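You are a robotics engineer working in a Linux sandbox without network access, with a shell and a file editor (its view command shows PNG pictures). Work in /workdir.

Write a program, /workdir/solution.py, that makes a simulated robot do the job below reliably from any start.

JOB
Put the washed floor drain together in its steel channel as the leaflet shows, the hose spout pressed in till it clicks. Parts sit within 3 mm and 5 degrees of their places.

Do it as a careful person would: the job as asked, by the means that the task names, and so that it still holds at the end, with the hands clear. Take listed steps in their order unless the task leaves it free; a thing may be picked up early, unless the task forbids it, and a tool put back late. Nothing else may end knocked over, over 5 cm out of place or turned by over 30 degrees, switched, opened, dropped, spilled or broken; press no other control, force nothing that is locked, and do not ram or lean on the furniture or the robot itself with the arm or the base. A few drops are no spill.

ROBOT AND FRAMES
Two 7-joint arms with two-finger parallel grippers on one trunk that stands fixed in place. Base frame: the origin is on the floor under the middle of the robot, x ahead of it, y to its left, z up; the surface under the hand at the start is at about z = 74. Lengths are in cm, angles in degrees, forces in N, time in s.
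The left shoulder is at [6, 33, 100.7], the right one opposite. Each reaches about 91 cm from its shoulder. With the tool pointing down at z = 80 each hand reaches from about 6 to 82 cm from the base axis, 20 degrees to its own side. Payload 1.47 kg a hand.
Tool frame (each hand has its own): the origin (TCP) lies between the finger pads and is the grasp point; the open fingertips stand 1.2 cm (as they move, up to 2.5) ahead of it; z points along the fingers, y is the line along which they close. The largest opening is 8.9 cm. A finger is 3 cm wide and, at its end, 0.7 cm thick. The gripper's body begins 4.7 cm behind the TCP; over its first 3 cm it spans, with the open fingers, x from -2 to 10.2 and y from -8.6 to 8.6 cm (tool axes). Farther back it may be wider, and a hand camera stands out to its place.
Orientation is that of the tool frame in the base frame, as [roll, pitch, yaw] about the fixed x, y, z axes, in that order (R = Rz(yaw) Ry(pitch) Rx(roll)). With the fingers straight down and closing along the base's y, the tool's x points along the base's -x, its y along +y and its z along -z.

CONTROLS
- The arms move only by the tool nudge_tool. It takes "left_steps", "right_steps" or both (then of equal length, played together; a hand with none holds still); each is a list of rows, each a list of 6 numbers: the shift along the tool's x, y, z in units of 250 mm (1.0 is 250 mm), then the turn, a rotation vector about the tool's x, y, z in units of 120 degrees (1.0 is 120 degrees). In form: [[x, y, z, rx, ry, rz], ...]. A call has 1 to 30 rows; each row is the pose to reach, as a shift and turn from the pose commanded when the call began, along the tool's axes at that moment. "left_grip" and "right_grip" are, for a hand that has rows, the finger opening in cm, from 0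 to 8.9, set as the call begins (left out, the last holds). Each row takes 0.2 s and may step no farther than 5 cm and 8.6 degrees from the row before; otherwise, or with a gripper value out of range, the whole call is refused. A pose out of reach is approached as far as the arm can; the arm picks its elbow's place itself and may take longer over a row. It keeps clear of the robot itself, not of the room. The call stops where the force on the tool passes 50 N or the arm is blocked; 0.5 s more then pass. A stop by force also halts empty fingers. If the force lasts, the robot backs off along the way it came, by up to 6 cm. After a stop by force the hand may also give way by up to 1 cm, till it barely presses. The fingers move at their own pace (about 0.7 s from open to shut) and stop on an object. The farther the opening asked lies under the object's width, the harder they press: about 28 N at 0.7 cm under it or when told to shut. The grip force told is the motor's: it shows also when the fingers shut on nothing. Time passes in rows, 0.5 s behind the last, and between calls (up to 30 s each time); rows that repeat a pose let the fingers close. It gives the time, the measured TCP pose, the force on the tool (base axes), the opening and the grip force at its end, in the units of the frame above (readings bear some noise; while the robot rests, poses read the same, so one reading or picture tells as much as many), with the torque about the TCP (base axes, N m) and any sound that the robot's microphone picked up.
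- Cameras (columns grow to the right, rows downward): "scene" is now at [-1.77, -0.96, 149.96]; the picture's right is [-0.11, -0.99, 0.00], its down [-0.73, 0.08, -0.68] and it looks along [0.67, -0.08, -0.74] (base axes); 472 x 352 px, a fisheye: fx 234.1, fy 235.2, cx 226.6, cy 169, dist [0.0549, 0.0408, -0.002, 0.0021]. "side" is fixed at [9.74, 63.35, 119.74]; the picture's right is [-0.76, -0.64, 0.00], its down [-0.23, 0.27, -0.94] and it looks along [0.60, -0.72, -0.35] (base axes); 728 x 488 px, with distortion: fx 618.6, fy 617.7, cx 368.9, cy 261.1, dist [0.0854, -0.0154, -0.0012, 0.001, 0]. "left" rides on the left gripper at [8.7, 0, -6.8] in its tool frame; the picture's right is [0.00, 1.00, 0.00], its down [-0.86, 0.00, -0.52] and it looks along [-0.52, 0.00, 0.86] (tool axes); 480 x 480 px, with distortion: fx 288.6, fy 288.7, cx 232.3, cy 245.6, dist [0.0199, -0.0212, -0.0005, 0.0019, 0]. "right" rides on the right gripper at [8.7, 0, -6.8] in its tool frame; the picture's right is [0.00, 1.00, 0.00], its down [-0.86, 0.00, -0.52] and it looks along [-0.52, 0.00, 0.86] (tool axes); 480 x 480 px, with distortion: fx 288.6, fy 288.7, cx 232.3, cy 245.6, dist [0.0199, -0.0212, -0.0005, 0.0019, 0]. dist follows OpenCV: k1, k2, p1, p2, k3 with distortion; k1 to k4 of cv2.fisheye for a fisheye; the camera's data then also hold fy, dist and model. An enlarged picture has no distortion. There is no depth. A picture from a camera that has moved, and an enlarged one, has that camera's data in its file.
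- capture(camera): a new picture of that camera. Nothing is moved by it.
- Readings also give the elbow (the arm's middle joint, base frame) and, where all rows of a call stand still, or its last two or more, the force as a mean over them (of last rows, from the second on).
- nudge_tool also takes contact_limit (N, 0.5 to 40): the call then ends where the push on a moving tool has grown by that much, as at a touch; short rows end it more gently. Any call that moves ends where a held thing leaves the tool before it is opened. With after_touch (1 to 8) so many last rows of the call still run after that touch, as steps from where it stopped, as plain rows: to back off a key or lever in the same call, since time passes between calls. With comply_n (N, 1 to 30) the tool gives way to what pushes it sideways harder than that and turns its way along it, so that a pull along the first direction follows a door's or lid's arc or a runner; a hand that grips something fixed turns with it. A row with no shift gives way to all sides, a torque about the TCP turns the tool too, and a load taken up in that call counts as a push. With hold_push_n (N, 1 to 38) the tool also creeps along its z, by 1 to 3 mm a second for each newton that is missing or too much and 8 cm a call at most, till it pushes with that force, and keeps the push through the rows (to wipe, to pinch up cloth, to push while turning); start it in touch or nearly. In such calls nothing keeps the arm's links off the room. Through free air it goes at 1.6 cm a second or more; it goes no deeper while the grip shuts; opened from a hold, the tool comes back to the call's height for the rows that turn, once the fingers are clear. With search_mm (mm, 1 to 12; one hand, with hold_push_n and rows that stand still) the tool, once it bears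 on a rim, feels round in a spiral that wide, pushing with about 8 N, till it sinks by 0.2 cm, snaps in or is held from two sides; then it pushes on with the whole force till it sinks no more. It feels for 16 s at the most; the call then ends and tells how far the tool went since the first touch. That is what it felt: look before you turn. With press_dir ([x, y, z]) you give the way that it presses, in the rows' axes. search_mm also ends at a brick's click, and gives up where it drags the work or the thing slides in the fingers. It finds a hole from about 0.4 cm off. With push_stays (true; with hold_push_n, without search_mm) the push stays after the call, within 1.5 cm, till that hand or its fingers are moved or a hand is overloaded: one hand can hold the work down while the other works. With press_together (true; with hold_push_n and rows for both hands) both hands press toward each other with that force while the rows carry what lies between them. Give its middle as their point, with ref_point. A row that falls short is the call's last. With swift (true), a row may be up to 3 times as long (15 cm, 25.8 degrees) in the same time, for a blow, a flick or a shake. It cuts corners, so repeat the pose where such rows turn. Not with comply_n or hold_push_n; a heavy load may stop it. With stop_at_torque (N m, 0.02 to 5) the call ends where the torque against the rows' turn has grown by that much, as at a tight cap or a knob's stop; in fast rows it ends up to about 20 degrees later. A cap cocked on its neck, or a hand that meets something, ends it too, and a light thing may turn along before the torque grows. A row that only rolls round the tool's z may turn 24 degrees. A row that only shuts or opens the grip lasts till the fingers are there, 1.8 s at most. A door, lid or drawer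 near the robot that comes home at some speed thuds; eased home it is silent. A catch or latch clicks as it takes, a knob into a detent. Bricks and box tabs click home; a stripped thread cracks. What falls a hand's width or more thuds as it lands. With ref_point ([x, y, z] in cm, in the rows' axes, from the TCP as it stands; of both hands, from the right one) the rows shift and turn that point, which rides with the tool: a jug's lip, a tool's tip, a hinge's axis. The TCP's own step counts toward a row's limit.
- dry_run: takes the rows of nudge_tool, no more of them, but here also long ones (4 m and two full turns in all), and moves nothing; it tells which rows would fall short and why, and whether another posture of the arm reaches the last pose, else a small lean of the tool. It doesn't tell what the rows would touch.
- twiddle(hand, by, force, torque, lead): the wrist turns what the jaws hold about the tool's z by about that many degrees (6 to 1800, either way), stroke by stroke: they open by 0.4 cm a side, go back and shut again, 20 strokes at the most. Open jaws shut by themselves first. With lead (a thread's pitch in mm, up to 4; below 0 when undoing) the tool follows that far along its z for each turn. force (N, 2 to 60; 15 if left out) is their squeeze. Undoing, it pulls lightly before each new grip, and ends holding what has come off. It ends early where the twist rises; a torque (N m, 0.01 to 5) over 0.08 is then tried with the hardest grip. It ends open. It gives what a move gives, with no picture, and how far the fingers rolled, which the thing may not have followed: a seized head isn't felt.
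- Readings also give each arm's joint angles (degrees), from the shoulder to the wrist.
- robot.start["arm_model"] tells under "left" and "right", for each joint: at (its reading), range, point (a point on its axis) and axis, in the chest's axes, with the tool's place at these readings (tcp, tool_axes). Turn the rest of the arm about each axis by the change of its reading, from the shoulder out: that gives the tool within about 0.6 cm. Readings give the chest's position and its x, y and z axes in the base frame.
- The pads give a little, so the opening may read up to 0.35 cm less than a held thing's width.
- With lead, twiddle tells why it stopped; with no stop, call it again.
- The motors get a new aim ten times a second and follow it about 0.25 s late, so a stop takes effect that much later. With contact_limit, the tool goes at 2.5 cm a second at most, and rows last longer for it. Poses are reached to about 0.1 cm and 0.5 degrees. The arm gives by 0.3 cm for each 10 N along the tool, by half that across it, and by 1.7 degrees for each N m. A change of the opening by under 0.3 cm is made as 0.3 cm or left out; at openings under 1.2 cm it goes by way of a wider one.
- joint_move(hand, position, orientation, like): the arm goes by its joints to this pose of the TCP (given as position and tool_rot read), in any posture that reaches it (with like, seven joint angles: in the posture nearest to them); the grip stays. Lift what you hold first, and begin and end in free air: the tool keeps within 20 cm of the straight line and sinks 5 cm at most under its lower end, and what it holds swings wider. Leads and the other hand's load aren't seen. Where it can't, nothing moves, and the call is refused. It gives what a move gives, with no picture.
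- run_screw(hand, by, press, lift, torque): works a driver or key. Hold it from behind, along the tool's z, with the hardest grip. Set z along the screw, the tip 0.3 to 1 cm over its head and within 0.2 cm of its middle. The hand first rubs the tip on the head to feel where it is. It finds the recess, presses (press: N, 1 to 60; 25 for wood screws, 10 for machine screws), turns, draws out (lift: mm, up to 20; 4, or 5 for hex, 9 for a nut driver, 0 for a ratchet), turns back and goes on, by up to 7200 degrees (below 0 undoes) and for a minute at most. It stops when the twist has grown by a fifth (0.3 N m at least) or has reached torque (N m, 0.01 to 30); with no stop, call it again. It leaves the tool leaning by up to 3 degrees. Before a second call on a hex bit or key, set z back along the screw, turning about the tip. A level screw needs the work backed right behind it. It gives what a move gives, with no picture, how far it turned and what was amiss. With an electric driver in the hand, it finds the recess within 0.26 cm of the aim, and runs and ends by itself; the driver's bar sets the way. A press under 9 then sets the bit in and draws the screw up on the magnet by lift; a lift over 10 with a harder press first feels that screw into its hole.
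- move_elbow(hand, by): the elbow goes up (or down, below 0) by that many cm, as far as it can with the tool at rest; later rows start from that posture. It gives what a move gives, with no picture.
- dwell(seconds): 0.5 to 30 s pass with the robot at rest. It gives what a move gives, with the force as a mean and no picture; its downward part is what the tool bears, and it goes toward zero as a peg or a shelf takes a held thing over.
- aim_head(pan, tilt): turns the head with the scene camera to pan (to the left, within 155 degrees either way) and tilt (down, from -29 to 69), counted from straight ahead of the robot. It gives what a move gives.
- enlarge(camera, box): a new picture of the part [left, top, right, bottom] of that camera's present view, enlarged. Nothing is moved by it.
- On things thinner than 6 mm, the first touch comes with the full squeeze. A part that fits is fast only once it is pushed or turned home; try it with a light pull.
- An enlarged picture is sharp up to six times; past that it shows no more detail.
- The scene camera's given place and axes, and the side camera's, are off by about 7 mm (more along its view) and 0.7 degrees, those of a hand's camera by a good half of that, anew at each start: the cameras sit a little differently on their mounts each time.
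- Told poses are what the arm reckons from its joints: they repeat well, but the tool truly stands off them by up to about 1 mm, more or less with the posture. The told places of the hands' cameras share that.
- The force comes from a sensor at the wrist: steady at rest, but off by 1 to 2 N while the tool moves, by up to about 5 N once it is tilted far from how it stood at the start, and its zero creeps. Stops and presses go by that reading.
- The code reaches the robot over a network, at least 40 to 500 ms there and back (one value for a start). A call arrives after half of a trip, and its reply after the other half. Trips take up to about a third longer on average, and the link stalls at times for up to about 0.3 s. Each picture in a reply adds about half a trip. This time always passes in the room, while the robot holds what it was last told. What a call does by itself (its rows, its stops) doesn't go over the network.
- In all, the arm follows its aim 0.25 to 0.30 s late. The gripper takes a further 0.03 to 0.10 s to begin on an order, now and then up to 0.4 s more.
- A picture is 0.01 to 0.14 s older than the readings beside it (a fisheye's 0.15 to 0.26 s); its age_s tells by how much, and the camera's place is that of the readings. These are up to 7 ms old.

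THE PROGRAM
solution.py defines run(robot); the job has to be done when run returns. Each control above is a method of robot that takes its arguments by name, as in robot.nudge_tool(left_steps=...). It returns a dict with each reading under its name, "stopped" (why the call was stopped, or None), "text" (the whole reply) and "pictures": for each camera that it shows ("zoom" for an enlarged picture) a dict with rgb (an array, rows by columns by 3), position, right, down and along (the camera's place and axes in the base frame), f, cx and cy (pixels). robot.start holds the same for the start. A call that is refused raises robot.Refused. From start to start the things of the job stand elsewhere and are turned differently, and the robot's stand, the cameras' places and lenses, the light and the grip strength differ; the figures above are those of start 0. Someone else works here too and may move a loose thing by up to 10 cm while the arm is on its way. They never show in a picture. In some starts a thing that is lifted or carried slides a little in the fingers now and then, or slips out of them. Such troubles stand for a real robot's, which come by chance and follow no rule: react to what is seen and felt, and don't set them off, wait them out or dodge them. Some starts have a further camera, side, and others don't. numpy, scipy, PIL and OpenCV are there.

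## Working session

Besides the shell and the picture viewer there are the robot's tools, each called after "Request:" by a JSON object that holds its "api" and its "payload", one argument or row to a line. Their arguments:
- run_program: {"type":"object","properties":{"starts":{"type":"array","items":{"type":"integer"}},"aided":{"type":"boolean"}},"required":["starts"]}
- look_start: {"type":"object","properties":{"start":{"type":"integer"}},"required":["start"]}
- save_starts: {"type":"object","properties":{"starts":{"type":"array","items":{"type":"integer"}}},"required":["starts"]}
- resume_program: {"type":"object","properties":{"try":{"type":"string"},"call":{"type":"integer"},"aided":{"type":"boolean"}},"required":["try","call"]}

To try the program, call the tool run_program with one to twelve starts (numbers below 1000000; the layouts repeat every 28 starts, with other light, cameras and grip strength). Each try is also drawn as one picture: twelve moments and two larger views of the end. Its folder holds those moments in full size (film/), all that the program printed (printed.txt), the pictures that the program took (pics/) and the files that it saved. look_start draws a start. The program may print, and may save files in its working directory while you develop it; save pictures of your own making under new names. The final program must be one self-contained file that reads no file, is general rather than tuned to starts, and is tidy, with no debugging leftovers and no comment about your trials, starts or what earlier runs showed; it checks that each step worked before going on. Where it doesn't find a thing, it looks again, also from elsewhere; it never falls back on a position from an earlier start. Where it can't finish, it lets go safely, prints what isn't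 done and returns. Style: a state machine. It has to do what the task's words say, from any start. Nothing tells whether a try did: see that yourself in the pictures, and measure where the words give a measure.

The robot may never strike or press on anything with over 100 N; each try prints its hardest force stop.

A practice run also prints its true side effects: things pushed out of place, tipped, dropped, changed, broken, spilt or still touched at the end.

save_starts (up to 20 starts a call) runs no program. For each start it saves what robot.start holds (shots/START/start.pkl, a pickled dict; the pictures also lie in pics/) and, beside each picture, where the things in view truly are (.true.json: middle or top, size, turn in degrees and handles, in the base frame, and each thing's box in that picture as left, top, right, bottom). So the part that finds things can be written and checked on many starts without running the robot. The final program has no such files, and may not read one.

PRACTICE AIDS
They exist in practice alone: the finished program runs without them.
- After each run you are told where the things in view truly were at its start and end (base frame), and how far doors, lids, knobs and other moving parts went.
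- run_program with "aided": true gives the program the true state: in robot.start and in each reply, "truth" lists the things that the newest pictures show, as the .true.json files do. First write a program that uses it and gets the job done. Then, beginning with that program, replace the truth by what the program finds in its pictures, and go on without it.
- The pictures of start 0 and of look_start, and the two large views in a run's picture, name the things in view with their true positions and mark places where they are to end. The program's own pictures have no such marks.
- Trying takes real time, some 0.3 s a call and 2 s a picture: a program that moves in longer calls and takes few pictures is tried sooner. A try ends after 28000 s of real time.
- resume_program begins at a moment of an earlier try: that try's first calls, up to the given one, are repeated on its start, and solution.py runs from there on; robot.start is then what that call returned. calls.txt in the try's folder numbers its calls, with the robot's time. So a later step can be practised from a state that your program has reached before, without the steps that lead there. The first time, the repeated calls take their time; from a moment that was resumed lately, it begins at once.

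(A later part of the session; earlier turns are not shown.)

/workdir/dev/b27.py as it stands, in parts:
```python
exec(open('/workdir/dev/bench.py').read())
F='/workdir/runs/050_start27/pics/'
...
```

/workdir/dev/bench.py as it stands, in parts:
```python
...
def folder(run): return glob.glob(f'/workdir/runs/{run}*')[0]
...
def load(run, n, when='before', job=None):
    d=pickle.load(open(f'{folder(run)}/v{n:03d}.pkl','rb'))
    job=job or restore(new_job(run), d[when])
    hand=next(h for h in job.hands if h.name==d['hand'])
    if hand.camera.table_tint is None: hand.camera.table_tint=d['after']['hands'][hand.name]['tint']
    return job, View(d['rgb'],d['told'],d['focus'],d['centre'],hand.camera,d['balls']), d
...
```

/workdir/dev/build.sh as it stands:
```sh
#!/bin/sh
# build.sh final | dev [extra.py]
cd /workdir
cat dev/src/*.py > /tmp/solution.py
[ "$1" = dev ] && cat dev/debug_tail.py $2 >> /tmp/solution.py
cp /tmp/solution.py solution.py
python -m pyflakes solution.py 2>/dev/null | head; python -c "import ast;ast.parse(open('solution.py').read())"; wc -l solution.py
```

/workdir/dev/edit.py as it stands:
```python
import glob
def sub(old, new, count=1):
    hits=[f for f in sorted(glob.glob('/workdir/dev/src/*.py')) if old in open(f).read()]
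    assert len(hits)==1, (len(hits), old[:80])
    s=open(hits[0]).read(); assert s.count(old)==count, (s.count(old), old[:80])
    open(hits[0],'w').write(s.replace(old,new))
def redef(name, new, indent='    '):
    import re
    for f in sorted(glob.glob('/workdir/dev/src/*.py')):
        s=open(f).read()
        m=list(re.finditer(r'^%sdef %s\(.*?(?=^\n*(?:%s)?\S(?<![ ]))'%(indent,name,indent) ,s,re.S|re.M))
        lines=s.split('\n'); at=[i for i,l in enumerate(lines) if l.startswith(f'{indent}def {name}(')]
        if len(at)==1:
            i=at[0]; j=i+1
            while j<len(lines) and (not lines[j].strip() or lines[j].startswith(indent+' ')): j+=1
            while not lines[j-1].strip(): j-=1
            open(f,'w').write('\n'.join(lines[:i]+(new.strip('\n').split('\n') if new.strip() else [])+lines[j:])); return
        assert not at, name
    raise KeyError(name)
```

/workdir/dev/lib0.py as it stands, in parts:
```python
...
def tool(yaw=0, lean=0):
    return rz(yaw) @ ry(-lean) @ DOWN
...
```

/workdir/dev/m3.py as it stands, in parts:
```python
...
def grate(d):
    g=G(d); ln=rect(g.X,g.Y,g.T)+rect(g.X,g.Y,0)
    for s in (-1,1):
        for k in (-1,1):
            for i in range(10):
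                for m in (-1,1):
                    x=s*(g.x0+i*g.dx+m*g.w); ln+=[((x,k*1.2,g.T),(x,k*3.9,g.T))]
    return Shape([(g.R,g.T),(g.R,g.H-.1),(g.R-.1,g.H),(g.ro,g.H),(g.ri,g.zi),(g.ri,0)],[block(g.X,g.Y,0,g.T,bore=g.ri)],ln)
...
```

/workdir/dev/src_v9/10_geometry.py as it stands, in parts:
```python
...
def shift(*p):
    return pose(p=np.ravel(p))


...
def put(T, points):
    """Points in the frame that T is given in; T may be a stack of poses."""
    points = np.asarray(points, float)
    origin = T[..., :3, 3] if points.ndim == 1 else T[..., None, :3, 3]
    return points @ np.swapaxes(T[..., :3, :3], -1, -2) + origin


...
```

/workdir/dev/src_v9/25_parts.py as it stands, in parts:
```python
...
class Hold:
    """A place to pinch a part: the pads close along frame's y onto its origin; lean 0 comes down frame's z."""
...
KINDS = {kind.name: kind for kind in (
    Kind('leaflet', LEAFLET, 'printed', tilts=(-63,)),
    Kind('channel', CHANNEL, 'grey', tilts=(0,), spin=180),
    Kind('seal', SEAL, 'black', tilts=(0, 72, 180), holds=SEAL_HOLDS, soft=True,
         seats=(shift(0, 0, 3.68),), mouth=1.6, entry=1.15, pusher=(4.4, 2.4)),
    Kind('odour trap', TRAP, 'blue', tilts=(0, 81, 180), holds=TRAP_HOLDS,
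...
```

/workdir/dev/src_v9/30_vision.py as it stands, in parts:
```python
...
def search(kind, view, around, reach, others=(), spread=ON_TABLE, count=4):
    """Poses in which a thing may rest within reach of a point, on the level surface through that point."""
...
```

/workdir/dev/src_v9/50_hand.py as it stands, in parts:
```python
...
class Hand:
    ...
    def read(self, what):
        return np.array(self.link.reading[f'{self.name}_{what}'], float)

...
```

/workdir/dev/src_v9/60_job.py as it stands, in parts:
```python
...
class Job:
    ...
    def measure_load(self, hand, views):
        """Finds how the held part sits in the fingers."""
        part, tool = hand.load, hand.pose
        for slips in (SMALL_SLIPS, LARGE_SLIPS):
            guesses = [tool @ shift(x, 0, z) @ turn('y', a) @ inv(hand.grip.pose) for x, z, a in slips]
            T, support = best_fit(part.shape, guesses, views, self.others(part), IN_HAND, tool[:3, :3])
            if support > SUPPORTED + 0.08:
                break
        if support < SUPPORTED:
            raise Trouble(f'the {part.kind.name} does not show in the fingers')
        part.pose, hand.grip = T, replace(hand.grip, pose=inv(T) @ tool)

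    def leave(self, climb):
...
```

View /workdir/runs/068_start55/film.png

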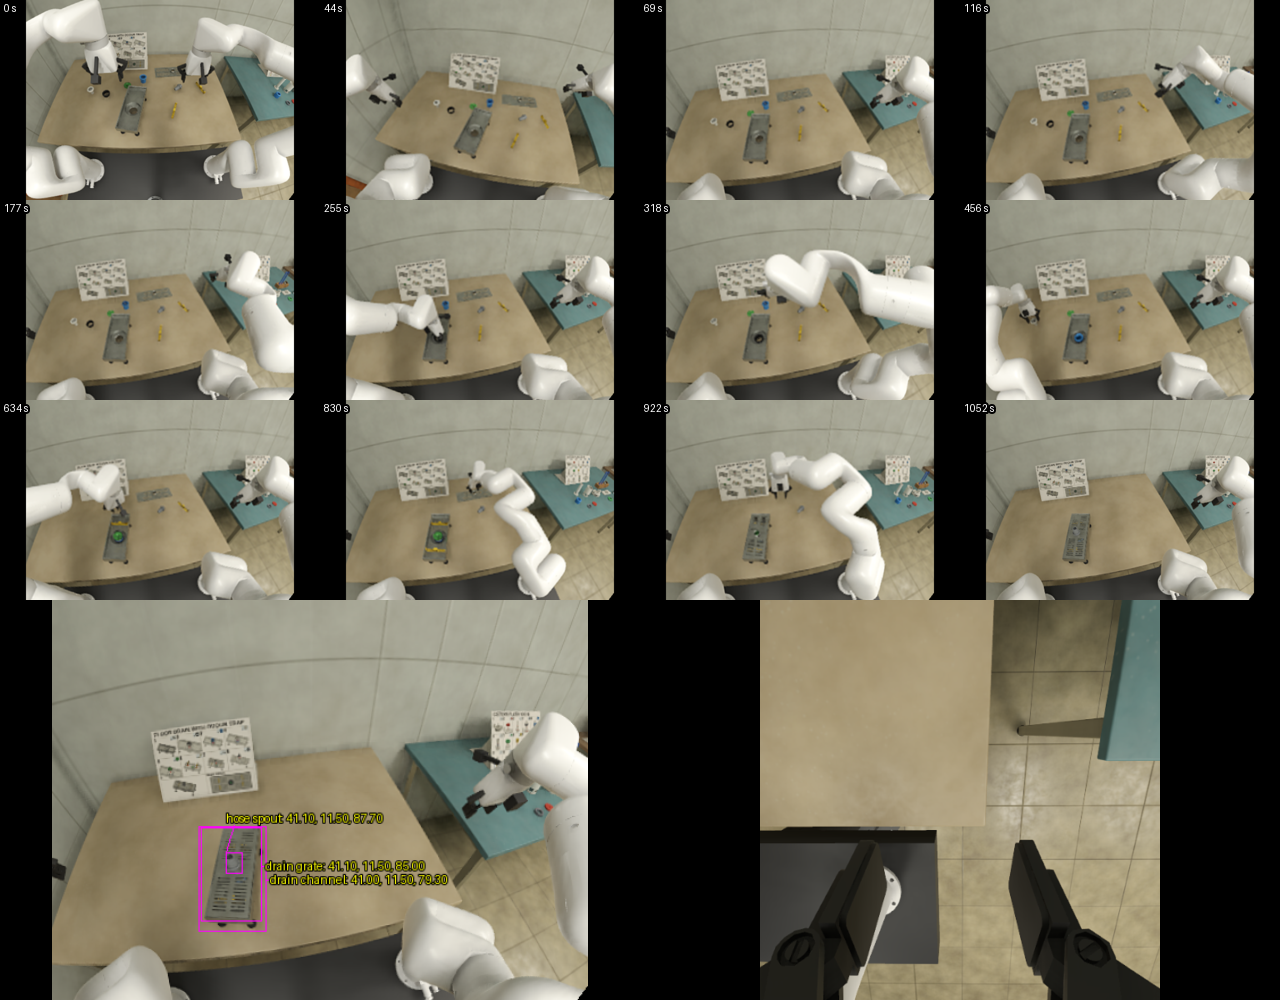

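```bash
cd /workdir; cp -r dev/src dev/src_v9; grep -v '^  c' runs/068_start55/log.txt | cut -c1-170 | sed -n '/^CALIBRATE/,/^NEXT/p' | head -30;  grep -v '^  c' runs/068_start55/log.txt | cut -c1-170 | sed -n '/^REVIEW/,$p' | head -70
```

```text
CALIBRATE  real 51 call 42
    v6 0.44 0.28 0.50 J1.95 J1.36 J2.01 0.50 
    v7 0.35 0.35 0.35 J1.59 J1.78 J1.90 0.39 
    v8 0.49 0.48 0.48 J2.17 J2.17 J2.17 0.49 
    v9 0.16 0.47 0.47 J0.78 J1.95 J1.95 0.47 
    v10 0.34 0.25 0.35 J1.84 J1.65 J1.97 0.36 
    v11 0.44 0.27 0.48 J1.97 J1.35 J2.02 0.50 0.48 
    v12 0.31 0.15 0.55 J1.53 J0.84 J2.16 0.55 
    v13 0.49 0.43 0.49 J2.06 J1.98 J2.07 0.49 
    v14 0.13 0.41 0.55 J0.69 J1.75 J2.00 0.55 
    v15 0.57 0.28 0.56 J2.14 J1.39 J2.13 0.57 
  table 74.05286710077937 [('left', array([0.26, 0.27, 0.16]), array([-0.12, -0.09,  0.61]), array([ 0.05, -0.19,  0.09])), ('right', array([0.11, 0.09, 0.76]), array([-0
    v16 0.31 0.35 0.54 J1.12 J1.83 J2.04 0.54 0.53 0.46 0.52 
TAKE_STOCK  real 114 call 76
    v17 J0.75 J0.57 J0.63 J0.82 0.19 0.19 0.33 0.16 0.19 J0.85 J1.20 J1.58 J0.78 J0.75 
    v18 0.77 0.17 0.18 J0.71 J0.81 0.16 0.19 0.54 J0.70 J0.73 J1.25 0.18 J0.60 
NEXT_PART  real 147 call 85
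REVIEW grate real 675 call 361
    v103 0.45 0.29 0.45 J1.74 J1.13 J1.74 0.46 
    v104 0.26 0.38 J1.13 J1.83 0.39 0.37 0.38 0.46 0.47 
FIND grate real 683 call 366
NEXT_PART grate real 683 call 366
FIND hair comb real 683 call 366
    v105 J0.88 J1.00 0.42 0.55 0.27 0.33 0.29 0.55 J2.17 J2.21 J1.59 J1.35 J1.37 J2.21 
    v106 0.27 0.29 J0.98 J1.05 J0.92 J0.83 0.50 0.50 0.37 0.38 J1.92 J1.92 J1.58 J1.79 
CHECK hair comb real 700 call 375
    v107  
    v108 0.54 0.50 
NEXT_PART hair comb real 706 call 380
FIND hair comb real 706 call 380
    v109 0.49 0.35 0.49 0.37 0.26 0.49 J1.90 J1.62 J1.92 J1.48 J1.27 J1.94 
    v110 0.39 0.42 0.40 0.31 J1.80 J1.92 J1.79 J1.34 
CHECK hair comb real 717 call 388
    v111  
    v112 0.43 0.43 
NEXT_PART hair comb real 725 call 394
REVIEW grate real 725 call 394
    v113 0.18 0.50 J0.61 J1.67 0.50 
    v114 0.26 0.33 0.52 J0.82 J1.12 J1.84 0.52 0.56 0.55 0.56 0.56 
FIND grate real 735 call 400
    v115 0.52 J2.00 
    v116 0.52 J1.95 
PLAN grate real 748 call 410
  -> PICK right cost 1.11 grip [ 0.13 -0.48  3.27] lean 15 w 4
PICK grate real 749 call 410
    v117 0.55 
    v118 0.47 
    v119 0.45 
INSPECT grate real 768 call 420
  -> SEAT right cost 0.83 grip [-0.36  0.47  3.17] lean 15 w 4
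    v120 0.51 
SEAT grate real 769 call 421
    v121 0.50 J1.79 0.50 
    v122 0.26 0.34 0.54 J0.78 J1.10 J1.84 0.54 0.56 
    v123 0.53 
    v124 0.54 
    v125 0.54 
    v126 0.53 
    v127 0.53 
    v128 0.52 
    v129 0.54 
    v130 0.53 
    v131 0.57 0.23 
CHECK grate real 897 call 463
    v132  
    v133 0.50 0.55 
NEXT_PART grate real 904 call 468
FIND hose spout real 904 call 468
    v134 J1.86 J0.82 0.48 0.20 0.23 0.29 0.22 0.48 J1.86 J1.36 J1.32 J1.69 J1.23 J1.86 
    v135 0.10 0.11 J1.69 J0.90 J0.71 J0.54 0.45 0.46 0.45 0.15 J1.69 J1.70 J1.69 J1.07 
PLAN hose spout real 917 call 475
  -> PICK right cost 5.39 grip [0.93 0.   1.3 ] lean 105 w 4.2
PICK hose spout real 921 call 475
    v136 0.49 
    v137 0.58 
    v138 0.62 
INSPECT hose spout real 938 call 485
  -> HAND_OVER right cost 6.00 grip [ 0.   -0.    3.72] lean 0 w 4.2
    v139 0.60 
HAND_OVER hose spout real 940 call 486
    v140 0.49 
    v141  
    v142 0.48 
    v143  
INSPECT hose spout real 983 call 505
  -> SEAT left cost 0.53 grip [ 0.04 -0.08  3.7 ] lean 3 w 4.2
    v144 0.66 
```

```bash
cd /workdir; sed -n '/^SEAT grate/,/^CHECK/p' runs/068_start55/log.txt | cut -c1-200; grep '^  table' runs/068_start55/log.txt runs/067_start55/log.txt; for r in runs/0{29,41,67,68}_*; do n=$(sed -n '/^SEAT grate/,/^[A-Z]/p' $r/log.txt | grep -c 'L4.5'); echo -n "$(basename $r):$n "; done
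```

```text
SEAT grate real 769 call 421
  c422 nudge l n10 t843 [ 42.93  29.46 109.37] F [-0.2  0.5 -0.1] w 2.18 0.1 q [  1 -22   7 118  -4  82 -53] 
  c423 nudge l n9 t845 [ 40.3    6.37 107.91] F [-0.5  0.   0.1] w 2.18 0.0 q [ 18  -4  26 102 -11  88 -60] 
    v121 0.50 J1.79 0.50 
  c425 nudge l n10 t849 [ 41.55  10.3  107.21] F [-0.2  0.2  0. ] w 2.18 0.0 q [ 12  -6  21 105  -1  87 -11] 
  c426 nudge l n9 t851 [ 42.91  13.37 107.34] F [-0.6  0.1  0.2] w 2.18 0.2 q [  5  -9  18 108   8  85  34] 
  c427 nudge l n9 t854 [ 44.16  16.03 107.73] F [-0.4  0.1  0.2] w 2.18 0.0 q [ -1 -10  15 110  17  85  71] 
    v122 0.26 0.34 0.54 J0.78 J1.10 J1.84 0.54 0.56 
  c429 nudge l n7 t858 [ 40.77  37.5  108.82] F [-0.7  0.4  0.4] w 2.18 0.1 q [-10 -29  -3 126   8  79  15] 
  c430 nudge l n7 t860 [ 29.92  50.13 107.9 ] F [-0.2  0.1  0. ] w 2.18 0.1 q [-12 -51 -20 140  -9  75 -26] 
  c431 move_ l n0 t861 [ 29.92  50.1  107.94] F [-0.4  0.5  0.1] w 2.18 0.2 q [-36 -47  -5 140   6  75 -41] 
  c432 nudge r n9 t864 [68.56 -3.32 90.57] F [ 0.  -0.5 -3.5] w 3.89 23.3 q [ 36  40 -18  76  24  55 -35] 
  c433 nudge r n9 t866 [54.3   6.65 90.72] F [ 0.  -0.5 -2.8] w 3.89 23.1 q [ 46  26 -12  96  22  49 -50] 
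  c434 nudge r n9 t869 [41.49 10.89 90.22] F [-0.1  0.  -2.9] w 3.89 23.3 q [ 51  15  -4 112  18  45 -60] 
    v123 0.53 
  c436 nudge r n5 L5 t872 [41.32 10.99 88.55] F [ 0.  -0.1 -2.8] w 3.89 23.3 q [ 51  17  -4 113  19  42 -60] 
    v124 0.54 
  c438 nudge r n2 t874 [41.45 10.95 88.58] F [-0.1 -0.2 -2.8] w 3.89 23.1 q [ 51  17  -4 112  19  42 -61] 
  c439 nudge r n14 L4.5 t876 [41.38 10.94 87.67] F [ 0.   0.1 -1.6] w 3.89 23.0 q [ 51  17  -3 113  19  41 -61] row 10 (right hand): TOUCH; the commanded pose now lies on the row's line, as far along 
  c440 nudge r n8 L11 t878 [41.46 11.02 87.68] F [ 0.1  0.1 -1.2] w 3.89 23.7 q [ 51  18  -3 113  19  41 -61] row 6 (right hand): TOUCH; the commanded pose now lies on the row's line, as far along as 
  c441 nudge r n2 t879 [41.47 10.96 88.5 ] F [-0.1 -0.2 -2.9] w 3.89 23.9 q [ 51  17  -3 112  19  43 -60] 
    v125 0.54 
  c443 nudge r n1 L5 t881 [41.4  10.86 88.54] F [-0.3  0.  -3. ] w 3.89 23.7 q [ 50  17  -3 112  20  44 -62] 
    v126 0.53 
  c445 nudge r n2 t884 [41.43 10.85 88.42] F [ 0.   0.1 -2.9] w 3.89 23.7 q [ 49  18  -3 111  21  44 -63] 
  c446 nudge r n13 L4.5 t885 [41.4  10.89 88.1 ] F [-1.6  0.2 -1.4] w 3.89 23.5 q [ 50  18  -3 111  20  44 -62] row 6 (right hand): TOUCH; the commanded pose now lies on the row's line, as far along a
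  c447 nudge r n11 L11 t888 [41.51 10.92 87.77] F [-1.3 -0.2  0.4] w 3.89 23.7 q [ 50  18  -2 112  20  42 -62] row 9 (right hand): TOUCH; the commanded pose now lies on the row's line, as far along as
  c448 nudge r n2 t889 [41.54 10.81 88.34] F [ 0.  -0.1 -2.9] w 3.89 24.3 q [ 49  18  -2 111  21  45 -63] 
    v127 0.53 
  c450 nudge r n1 L5 t891 [41.47 11.18 88.63] F [ 0.2 -0.3 -2.9] w 3.89 24.1 q [ 49  18  -2 110  20  45 -63] 
    v128 0.52 
  c452 nudge r n2 t893 [41.59 11.12 88.5 ] F [-0.1 -0.2 -2.7] w 3.89 23.8 q [ 48  18  -2 110  22  45 -64] 
  c453 nudge r n13 L4.5 t895 [41.57 11.15 87.96] F [ 0.3 -0.1 -1.1] w 3.89 24.3 q [ 49  18  -2 111  21  43 -63] row 8 (right hand): TOUCH; the commanded pose now lies on the row's line, as far along a
  c454 nudge r n10 L11 t897 [41.55 11.13 87.98] F [-0.3 -0.5  0.1] w 3.89 23.5 q [ 48  18  -1 111  21  44 -64] row 7 (right hand): TOUCH; the commanded pose now lies on the row's line, as far along as
  c455 nudge r n2 t898 [41.55 11.02 88.47] F [-0.1 -0.1 -2.9] w 3.89 24.3 q [ 48  18  -2 110  21  46 -63] 
    v129 0.54 
  c457 nudge r n1 L5 t901 [41.31 10.94 88.56] F [ 0.1 -0.1 -2.9] w 3.89 23.9 q [ 48  18  -1 111  22  46 -64] 
    v130 0.53 
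  c459 nudge r n14 L4.5 t904 [41.27 11.05 87.81] F [-2.  -0.4 -1.6] w 3.89 23.9 q [ 48  18  -1 112  22  43 -64] row 8 (right hand): TOUCH; the commanded pose now lies on the row's line, as far along a
  c460 nudge r n9 L11 t906 [41.24 11.04 87.44] F [-2.9 -0.7 -0.6] w 3.92 23.8 q [ 48  19  -1 112  22  44 -64] row 9 (right hand): TOUCH; the commanded pose now lies on the row's line, as far along as 
  c461 nudge r n4 t908 [41.38 11.02 87.33] F [ 0.  -0.3  0.1] w 4.77 0.0 q [ 48  19  -1 111  22  44 -64] 
  c462 nudge r n3 t909 [41.35 10.93 90.36] F [ 0.1 -0.2  0. ] w 4.77 0.1 q [ 47  17  -1 109  21  48 -62] 
    v131 0.57 0.23 
CHECK grate real 897 call 463
runs/068_start55/log.txt:  table 74.05286710077937 [('left', array([0.26, 0.27, 0.16]), array([-0.12, -0.09,  0.61]), array([ 0.05, -0.19,  0.09])), ('right', array([0.11, 0.09, 0.76]), array([-0.29,  0.29,  1.13]), array([0., 0., 0.]))]
runs/067_start55/log.txt:  table 73.99321562638708 [('left', array([0.01, 0.32, 0.14]), array([-0.02,  0.36, -0.07]), array([ 0.12, -0.29,  0.05])), ('right', array([0.47, 0.06, 0.75]), array([-0.44, -0.3 ,  1.47]), array([0., 0., 0.]))]
029_start31:1 029_start33:1 029_start34:1 029_start35:1 029_start36:1 029_start39:1 029_start40:1 029_start41:1 029_start56:0 029_start57:1 029_start58:1 029_start60:1 041_start17:1 041_start42:1 041_start43:1 041_start44:1 041_start46:1 041_start47:1 041_start48:1 041_start49:1 041_start50:1 041_start51:1 041_start52:2 041_start53:1 067_start55:5 067_start73:1 067_start74:1 067_start77:1 067_start78:1 067_start79:1 067_start80:2 067_start81:1 067_start82:1 067_start83:1 067_start84:1 067_start85:1 068_start55:4 068_start86:1 
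```

```bash
cd /workdir; python dev/sheet.py /tmp/a.png 3 560 runs/068_start55/v{122,124,126,130,131,133}.jpg; sed -n '/^KINDS/,/^ORDER/p' dev/src/25_parts.py; sed -n '/^class Kind/,/^class Thing/p' dev/src/25_parts.py | head -60
```

```text
KINDS = {kind.name: kind for kind in (
    Kind('leaflet', LEAFLET, 'printed', tilts=(-63,)),
    Kind('channel', CHANNEL, 'grey', tilts=(0,), spin=180),
    Kind('seal', SEAL, 'black', tilts=(0, 72, 180), holds=SEAL_HOLDS, soft=True,
         seats=(shift(0, 0, 3.68),), mouth=1.6, entry=1.15, pusher=(4.4, 2.4)),
    Kind('odour trap', TRAP, 'blue', tilts=(0, 81, 180), holds=TRAP_HOLDS,
         seats=(shift(0, 0, 1.68),), mouth=4.4, entry=0.8, pusher=(3.9, 5.26)),
    Kind('dip tube', TUBE, 'grey', tilts=(0, 71, 180), holds=TUBE_HOLDS,
         seats=(shift(0, 0, 2.94),), mouth=4, entry=0.9, pusher=(3.6, 4.8)),
    Kind('hair basket', BASKET, 'green', tilts=(0, 90, 156, 180), holds=BASKET_HOLDS,
         seats=(shift(0, 0, 6.99),), mouth=0.75),
    Kind('hair comb', COMB, 'yellow', tilts=(0, 90, 180), spin=180, holds=COMB_HOLDS, swivels=(0, -20, 20, -38, 38),
         seats=(shift(-8.8, 0, 7.47), shift(8.8, 0, 7.47)), mouth=3.2),
    Kind('grate', GRATE, 'grey', tilts=(0,), spin=180, holds=GRATE_HOLDS,
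         seats=(shift(0, 0, 10.07),), mouth=0.7),
    Kind('hose spout', SPOUT, 'grey', tilts=(0, 58, 104, 180), holds=SPOUT_HOLDS,
         seats=(shift(0, 0, 10.8),), mouth=1.2, entry=0.4, pusher=(3.3, 2.1), clicks=True),
)}
ORDER = ('seal', 'odour trap', 'dip tube', 'hair basket', 'hair comb', 'hair comb', 'grate', 'hose spout')
class Kind:
    name: str
    shape: Shape
    colour: str
    tilts: tuple                # the tilts at which it can lie on a level surface
    spin: int = 0               # the turn about z that leaves it alike; 0 if it is round
    seats: tuple = ()           # its poses in the finished drain, in the channel's frame
    holds: tuple = ()
    mouth: float = 0            # how far above its seat it first meets its guide
    entry: float = 0            # how far above its seat the fingers may let go of it
    pusher: tuple = None        # the opening and the height at which the fingertips can push it home
    clicks: bool = False
    soft: bool = False          # it squashes and falls out if it is gripped from outside
    swivels: tuple = (0,)

    @cached_property
    def spins(self):
        return np.array([turn('z', a) for a in range(0, 360, self.spin or 15)])

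    def grounded(self, T):
        """The pose in which, turned like T, it touches the ground with its middle over the origin."""
        return shift(*-put(T, self.shape.middle)[:2], -put(T, self.shape.cloud)[:, 2].min()) @ T

    def resting(self, tilt, heading):
        return self.grounded(turn('z', heading) @ turn('y', tilt))

    @cached_property
    def rests(self):
        """For each tilt, its resting poses at all headings."""
        step = 20 if self.shape.radius < 5 else 7.5
        return [[self.resting(tilt, heading) for heading in np.arange(0, 360 if tilt % 180 else self.spin or 1, step)]
                for tilt in self.tilts]

    @cached_property
    def tumbles(self):
        """Its poses for all the ways in which it may have fallen among other things, in groups."""
        if self.spin:
            rolls = range(0, 181, 45) if len(self.tilts) > 1 else (0, 15, 30, 48)
            return [[turn('z', heading) @ turn('x', pitch) @ turn('y', roll) @ shift(-self.shape.middle)
                     for heading, pitch in product(range(0, 360, 10), (-22, 0, 22))] for roll in rolls]
        return [[turn('z', heading) @ turn('y', tilt) @ shift(-self.shape.middle)
                 for heading in np.arange(0, 360, 20 / max(np.sin(np.radians(tilt)), 0.05))]
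                for tilt in range(0, 181, 18)]

    @cached_property
    def grips(self):
        """All grips that its holds allow, the firmest first."""
        grips = []
        for hold in self.holds:
            for lean, depth, aside in product(hold.leans, hold.depths, hold.asides):
                T = hold.frame @ aim(0, lean) @ shift(aside, 0, depth - fingertip(hold.width))
                final = hold.final and abs(lean) <= 50
                cost = hold.cost + 0.5 * (1.4 - depth) + 0.5 * aside ** 2 + final * (abs(lean) / 30) ** 1.5
                balls = placed(gripper(hold.width), T)
                if (pad_margin(put(inv(T), self.shape.cloud), hold.width) >= hold.margin
                        and self.shape.room(balls[:, :3], balls[:, 3], 0.1).min() > -0.15):
                    swivels = (0,) if aside else self.swivels
                    grips += [Grip(T, hold.width, final, cost + abs(a) / 15, a) for a in swivels]
        return sorted(grips, key=lambda grip: grip.cost)
```

View /tmp/a.png

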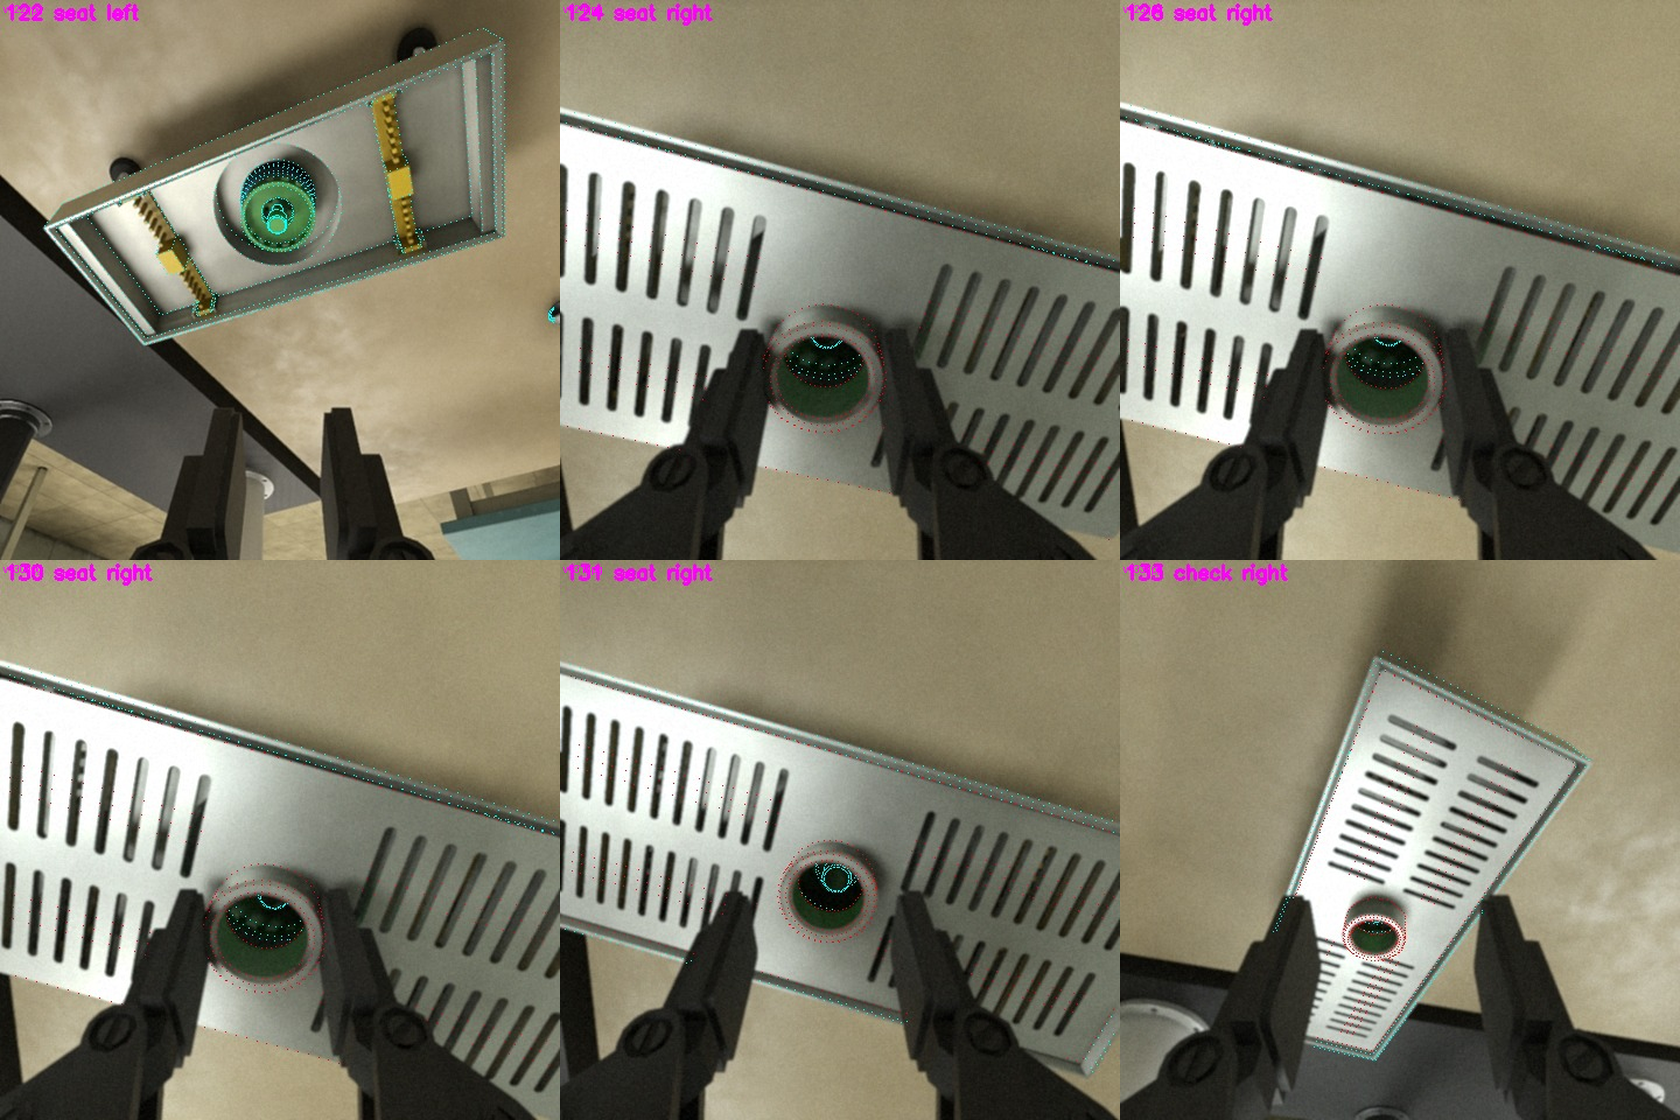

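```bash
cd /workdir; grep -n "_HOLDS = " -A4 dev/src/25_parts.py | head -50; cat > /tmp/t56.py <<'EOF'
exec(open('/workdir/dev/bench.py').read())
import re
runs=[f.split('/')[-2] for f in sorted(glob.glob('/workdir/runs/0[2-6]*/log.txt')) if f.split('/')[-2][:3] in('029','041','067','068')]
for run in runs:
    out=[]
    for f in sorted(glob.glob(folder(run)+'/s*_seat.pkl')):
        s=pickle.load(open(f,'rb')); name=s['things'][2+s['part']][0]; h=s['hands'][s['hand']]
        if name in('odour trap','dip tube','grate','hose spout','hair basket') and h['load']:
            G=h['grip'][0]; k=KINDS[name]
            # the point of the part's axis nearest the tcp
            p=put(inv(G),[0,0,G[2,3]+G[2,2]*0.8])
            out.append('%s:%s %+.2f'%(name[-4:],s['hand'][0],p[1]))
    txt=open(folder(run)+'/log.txt').read()
    b=re.search(r'^SEAT grate.*?(?=^[A-Z])',txt,re.S|re.M)
    print(run,' '.join(out),'| n',b and b.group(0).count('L4.5'),b and b.group(0).count('L11'))
EOF
python /tmp/t56.py
```

```text
110:SEAL_HOLDS = (
111-    *[Hold(shift(0, s * 2.18, 1.9), 1.4, TOP, final=True, margin=-1, asides=(0,)) for s in SIDES],
112-    *[Hold(shift(0, s * 1.93, 0.4), 0.9, FOOT, margin=-1, asides=(0,)) for s in SIDES])
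113:TRAP_HOLDS = (
114-    Hold(shift(0, 0, 4.9), 5.4, TOP + FLANK, final=True),
115-    Hold(shift(0, 0, 2), 4.1, FLANK),
116-    Hold(shift(0, 0, 0.8), 4.1, FOOT))
117:TUBE_HOLDS = (
118-    Hold(shift(0, 0, 4.45), 5.2, TOP + FLANK, final=True),
119-    Hold(shift(0, 0, 0.7), 2.4, FLANK))
120:BASKET_HOLDS = (
121-    Hold(shift(0, 0, 1.35), 5.4, TOP, final=True, depths=(0.7, 0.45, 0.25)),    # deeper in, the rim creeps up the pads
122-    Hold(shift(0, 0, 1.35), 5.4, FLANK),
123-    Hold(shift(0, 0, 2.25), 1.4, TOP, final=True, cost=0.8))
124:COMB_HOLDS = (
125-    Hold(shift(0, 0, 1.7) @ ACROSS, 1.4, TOP + (60,), final=True),
126-    *[Hold(shift(0, 0, 1.5) @ turn('y', a) @ ACROSS, 1.4, TOP, cost=2 + abs(a) / 10) for a in (-22, -12, 12, 22)],
127-    Hold(shift(0, 5.1, 0.8) @ ACROSS, 1.4, TOP + FOOT, cost=1),
128-    *[Hold(shift(0, y, 0.2) @ ACROSS, 1.4, FOOT, cost=2, depths=(1, 0.5)) for y in (0, 3.3)],
--
131:GRATE_HOLDS = tuple(Hold(shift(0, 0, 1.4) @ turn('z', a), 4, TOP, final=True) for a in range(0, 180, 15))
132:SPOUT_HOLDS = (
133-    Hold(shift(0, 0, 1.65), 4.2, TOP[:5], final=True, depths=(0.3,)),
134-    Hold(shift(0, 0, 1.55), 4.2, FLANK, depths=(1.4, 1, 0.7), asides=(0, -0.7, 0.7)),
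135-    Hold(shift(0, 0, 0.45), 2.9, FLANK + (-96, 96), cost=1.5, margin=0.3, depths=(1.4, 1)))
136-
029_start31 trap:l +0.13 tube:l +0.08 sket:l -0.04 rate:r +0.00 pout:l +0.06 | n 1 0
029_start33 trap:l -0.05 tube:l -0.07 sket:l -0.03 rate:r -0.05 pout:l -0.05 | n 1 0
029_start34 trap:l -0.06 tube:l -0.07 sket:l -0.04 rate:r -0.08 pout:l -0.11 | n 1 0
029_start35 trap:l -0.09 tube:l -0.06 sket:l -0.03 rate:r -0.04 pout:l -0.06 | n 1 0
029_start36 trap:l +0.16 tube:r +0.02 sket:r +0.04 rate:r +0.02 pout:r +0.05 | n 1 0
029_start39 trap:l +0.03 tube:l -0.00 sket:r -0.03 rate:r -0.04 pout:l -0.08 | n 1 0
029_start40 trap:l +0.07 tube:l +0.11 sket:l +0.06 rate:r -0.00 pout:l +0.09 | n 1 0
029_start41 trap:l -0.02 tube:l -0.04 sket:l -0.05 rate:r +0.01 pout:l +0.00 | n 1 0
029_start56 trap:l +0.01 tube:l +0.03 sket:l +0.02 rate:r -0.06 | n 0 0
029_start57 trap:l -0.02 tube:l -0.01 sket:l -0.02 rate:r -0.02 pout:r +0.00 | n 1 0
029_start58 trap:l -0.07 tube:l +0.06 sket:l +0.01 rate:r +0.00 pout:l +0.04 | n 1 0
029_start60 trap:l -0.07 tube:l +0.01 sket:l -0.08 rate:r +0.04 pout:l -0.02 | n 1 0
041_start17 trap:l -0.04 tube:l -0.03 sket:l -0.06 rate:r -0.03 pout:l -0.03 | n 1 0
041_start42 trap:l -0.06 tube:l -0.07 sket:l -0.07 rate:r -0.21 pout:l -0.04 pout:r -0.17 | n 1 0
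041_start43 trap:l -0.11 tube:l -0.06 sket:l -0.06 rate:r -0.02 pout:l -0.12 | n 1 0
041_start44 trap:l +0.02 tube:l -0.18 sket:l -0.11 rate:r +0.00 pout:l -0.04 | n 1 0
041_start46 trap:l +0.08 tube:l +0.08 sket:l +0.08 sket:l +0.08 rate:r +0.10 pout:r +0.14 | n 1 0
041_start47 trap:r +0.01 tube:l +0.03 sket:l -0.02 rate:r +0.02 pout:r +0.05 | n 1 0
041_start48 trap:l +0.03 tube:l +0.04 sket:r +0.02 rate:r +0.04 pout:l +0.04 | n 1 0
041_start49 trap:r +0.08 tube:l -0.00 sket:l +0.06 rate:r +0.05 pout:l +0.02 | n 1 0
041_start50 trap:l -0.06 tube:l -0.05 sket:l -0.05 rate:r -0.08 pout:l -0.03 | n 1 0
041_start51 trap:l +0.03 tube:l +0.05 sket:l +0.04 rate:r +0.10 pout:l +0.04 | n 1 0
041_start52 trap:l -0.09 tube:l -0.07 sket:l -0.01 rate:r -0.05 rate:l -0.07 pout:l -0.12 | n 1 0
041_start53 trap:l -0.13 tube:l -0.17 sket:l -0.12 rate:r -0.06 pout:l -0.13 | n 1 0
067_start55 trap:l +0.07 tube:l -0.07 sket:l -0.07 rate:r +0.05 | n 5 5
067_start73 trap:l +0.02 tube:l +0.04 sket:l -0.09 rate:r +0.04 pout:l +0.04 | n 1 0
067_start74 trap:l +0.05 tube:l +0.09 tube:l -0.01 sket:l +0.09 rate:r +0.08 pout:l +0.04 | n 1 0
067_start77 trap:r +0.02 tube:l -0.09 sket:l -0.04 rate:r -0.01 pout:l -0.05 | n 1 0
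067_start78 trap:l -0.04 tube:l -0.07 sket:l -0.05 rate:r -0.03 pout:l -0.04 | n 1 0
067_start79 trap:l +0.01 tube:l +0.02 sket:l -0.02 rate:r -0.00 pout:l -0.04 | n 1 0
067_start80 trap:l -0.03 tube:l -0.01 sket:l +0.05 rate:r +0.00 rate:l +0.02 pout:l -0.08 | n 1 0
067_start81 trap:l +0.06 tube:l +0.11 sket:l +0.11 rate:r +0.03 pout:l +0.02 | n 1 0
067_start82 trap:l -0.08 tube:r +0.06 sket:l -0.06 rate:r +0.02 pout:l -0.06 | n 1 0
067_start83 trap:l -0.09 tube:l -0.03 tube:l -0.03 sket:l +0.04 rate:r -0.02 pout:l -0.13 | n 1 0
067_start84 trap:l -0.04 tube:l -0.05 sket:l -0.02 rate:r -0.07 pout:l +0.00 | n 1 0
067_start85 trap:l +0.08 tube:l +0.06 sket:l +0.05 rate:r -0.01 pout:r +0.06 | n 1 0
068_start55 trap:l +0.14 tube:l +0.05 sket:l +0.04 rate:r -0.21 pout:l +0.06 | n 4 4
068_start86 trap:l -0.06 tube:l +0.02 sket:l -0.02 rate:r +0.15 pout:l +0.05 | n 1 0
```

```bash
cd /workdir; cat > /tmp/ed.py <<'EOF'
exec(open('/workdir/dev/edit.py').read())
sub('''        part.pose, hand.grip = T, replace(hand.grip, pose=inv(T) @ tool)
''','''        if part is self.grate:      # the pads centre its collar more surely than the camera can tell
            T = shift(-put(inv(tool) @ T, COLLAR)[1] * tool[:3, 1]) @ T
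        part.pose, hand.grip = T, replace(hand.grip, pose=inv(T) @ tool)
''')
sub('''GRATE_HOLDS = tuple(Hold(shift(0, 0, 1.4) @ turn''','''COLLAR = (0, 0, 1.4)
GRATE_HOLDS = tuple(Hold(shift(COLLAR) @ turn''')
EOF
python /tmp/ed.py; cat dev/resume.py; ls runs/068_start55/s4[012]*; python dev/resume.py 068_start55 420 inspect
```

```text
# resume.py RUN CALL STATE [hook.py] -> builds solution.py that continues from that snapshot (state: find/plan/inspect/check/press/next_part)
import sys, pickle, zlib, base64, glob, os, numpy as np
run=glob.glob(f'/workdir/runs/{sys.argv[1]}*')[0]; call=int(sys.argv[2]); name=sys.argv[3]
start=pickle.load(open(run+'/start.pkl','rb'))
start['pictures']={k:dict(v,rgb=v['rgb']*0) for k,v in start['pictures'].items() if k in('left','right')}
snap=pickle.load(open(sorted(f for f in glob.glob(f'{run}/s*_{name}.pkl') if int(os.path.basename(f)[1:4])<=call)[-1],'rb'))
open('/tmp/res.py','w').write('RESUME = %r\n'%base64.b64encode(zlib.compress(pickle.dumps((start,snap,name,call)))).decode()+(open(sys.argv[4]).read() if len(sys.argv)>4 else ''))
os.system('/workdir/dev/build.sh dev /tmp/res.py'); print(run)
runs/068_start55/s400_find.pkl
runs/068_start55/s410_pick.pkl
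runs/068_start55/s410_plan.pkl
runs/068_start55/s420_inspect.pkl
runs/068_start55/s421_seat.pkl
2371 solution.py
/workdir/runs/068_start55
```

Request:
{"api": "resume_program", "payload": {
  "try": "068_start55",
  "call": 420
}}

```text
start 55: the program ran to its end; ended at 1045 s after 105 calls; force stops 0; side effects: none; picture: runs/069_start55/film.png
truly, at the start (base frame, cm): drain channel middle [41.0, 11.5, 79.3], turned -10.0 degrees; drain seal middle [57.8, 33.2, 75.2], turned 178.0 degrees; odour trap middle [69.7, 6.3, 76.7], turned -144.0 degrees; dip tube middle [60.1, 45.3, 76.4], turned -88.0 degrees; hair basket middle [65.4, 18.2, 75.4], turned 63.0 degrees; hair comb middle [61.6, -36.6, 75.1], turned 111.0 degrees; hair comb middle [42.9, -14.1, 75.1], turned -109.0 degrees; drain grate middle [80.1, -17.4, 75.0], turned -87.0 degrees; hose spout middle [61.4, -19.1, 75.8], turned 121.0 degrees
truly, at the end (base frame, cm): drain channel middle [41.0, 11.5, 79.3], turned -10.0 degrees; drain seal middle [41.0, 11.5, 78.9], turned 131.0 degrees; odour trap middle [41.0, 11.5, 78.4], turned 166.0 degrees; dip tube middle [41.1, 11.5, 79.4], turned -87.0 degrees; hair basket middle [41.1, 11.6, 82.5], turned 61.0 degrees; hair comb middle [32.4, 13.0, 82.6], turned 170.0 degrees; hair comb middle [49.7, 10.0, 82.6], turned 170.0 degrees; drain grate middle [41.1, 11.6, 85.0], turned -10.0 degrees; hose spout middle [41.1, 11.6, 87.7], turned -39.0 degrees
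The grate sits within 0.9 mm and 0.6 degrees of its place.
The hose spout sits within 0.4 mm and 0.2 degrees of its place.
The drain is put together.
real 821 s, calls 525, pictures 32
```

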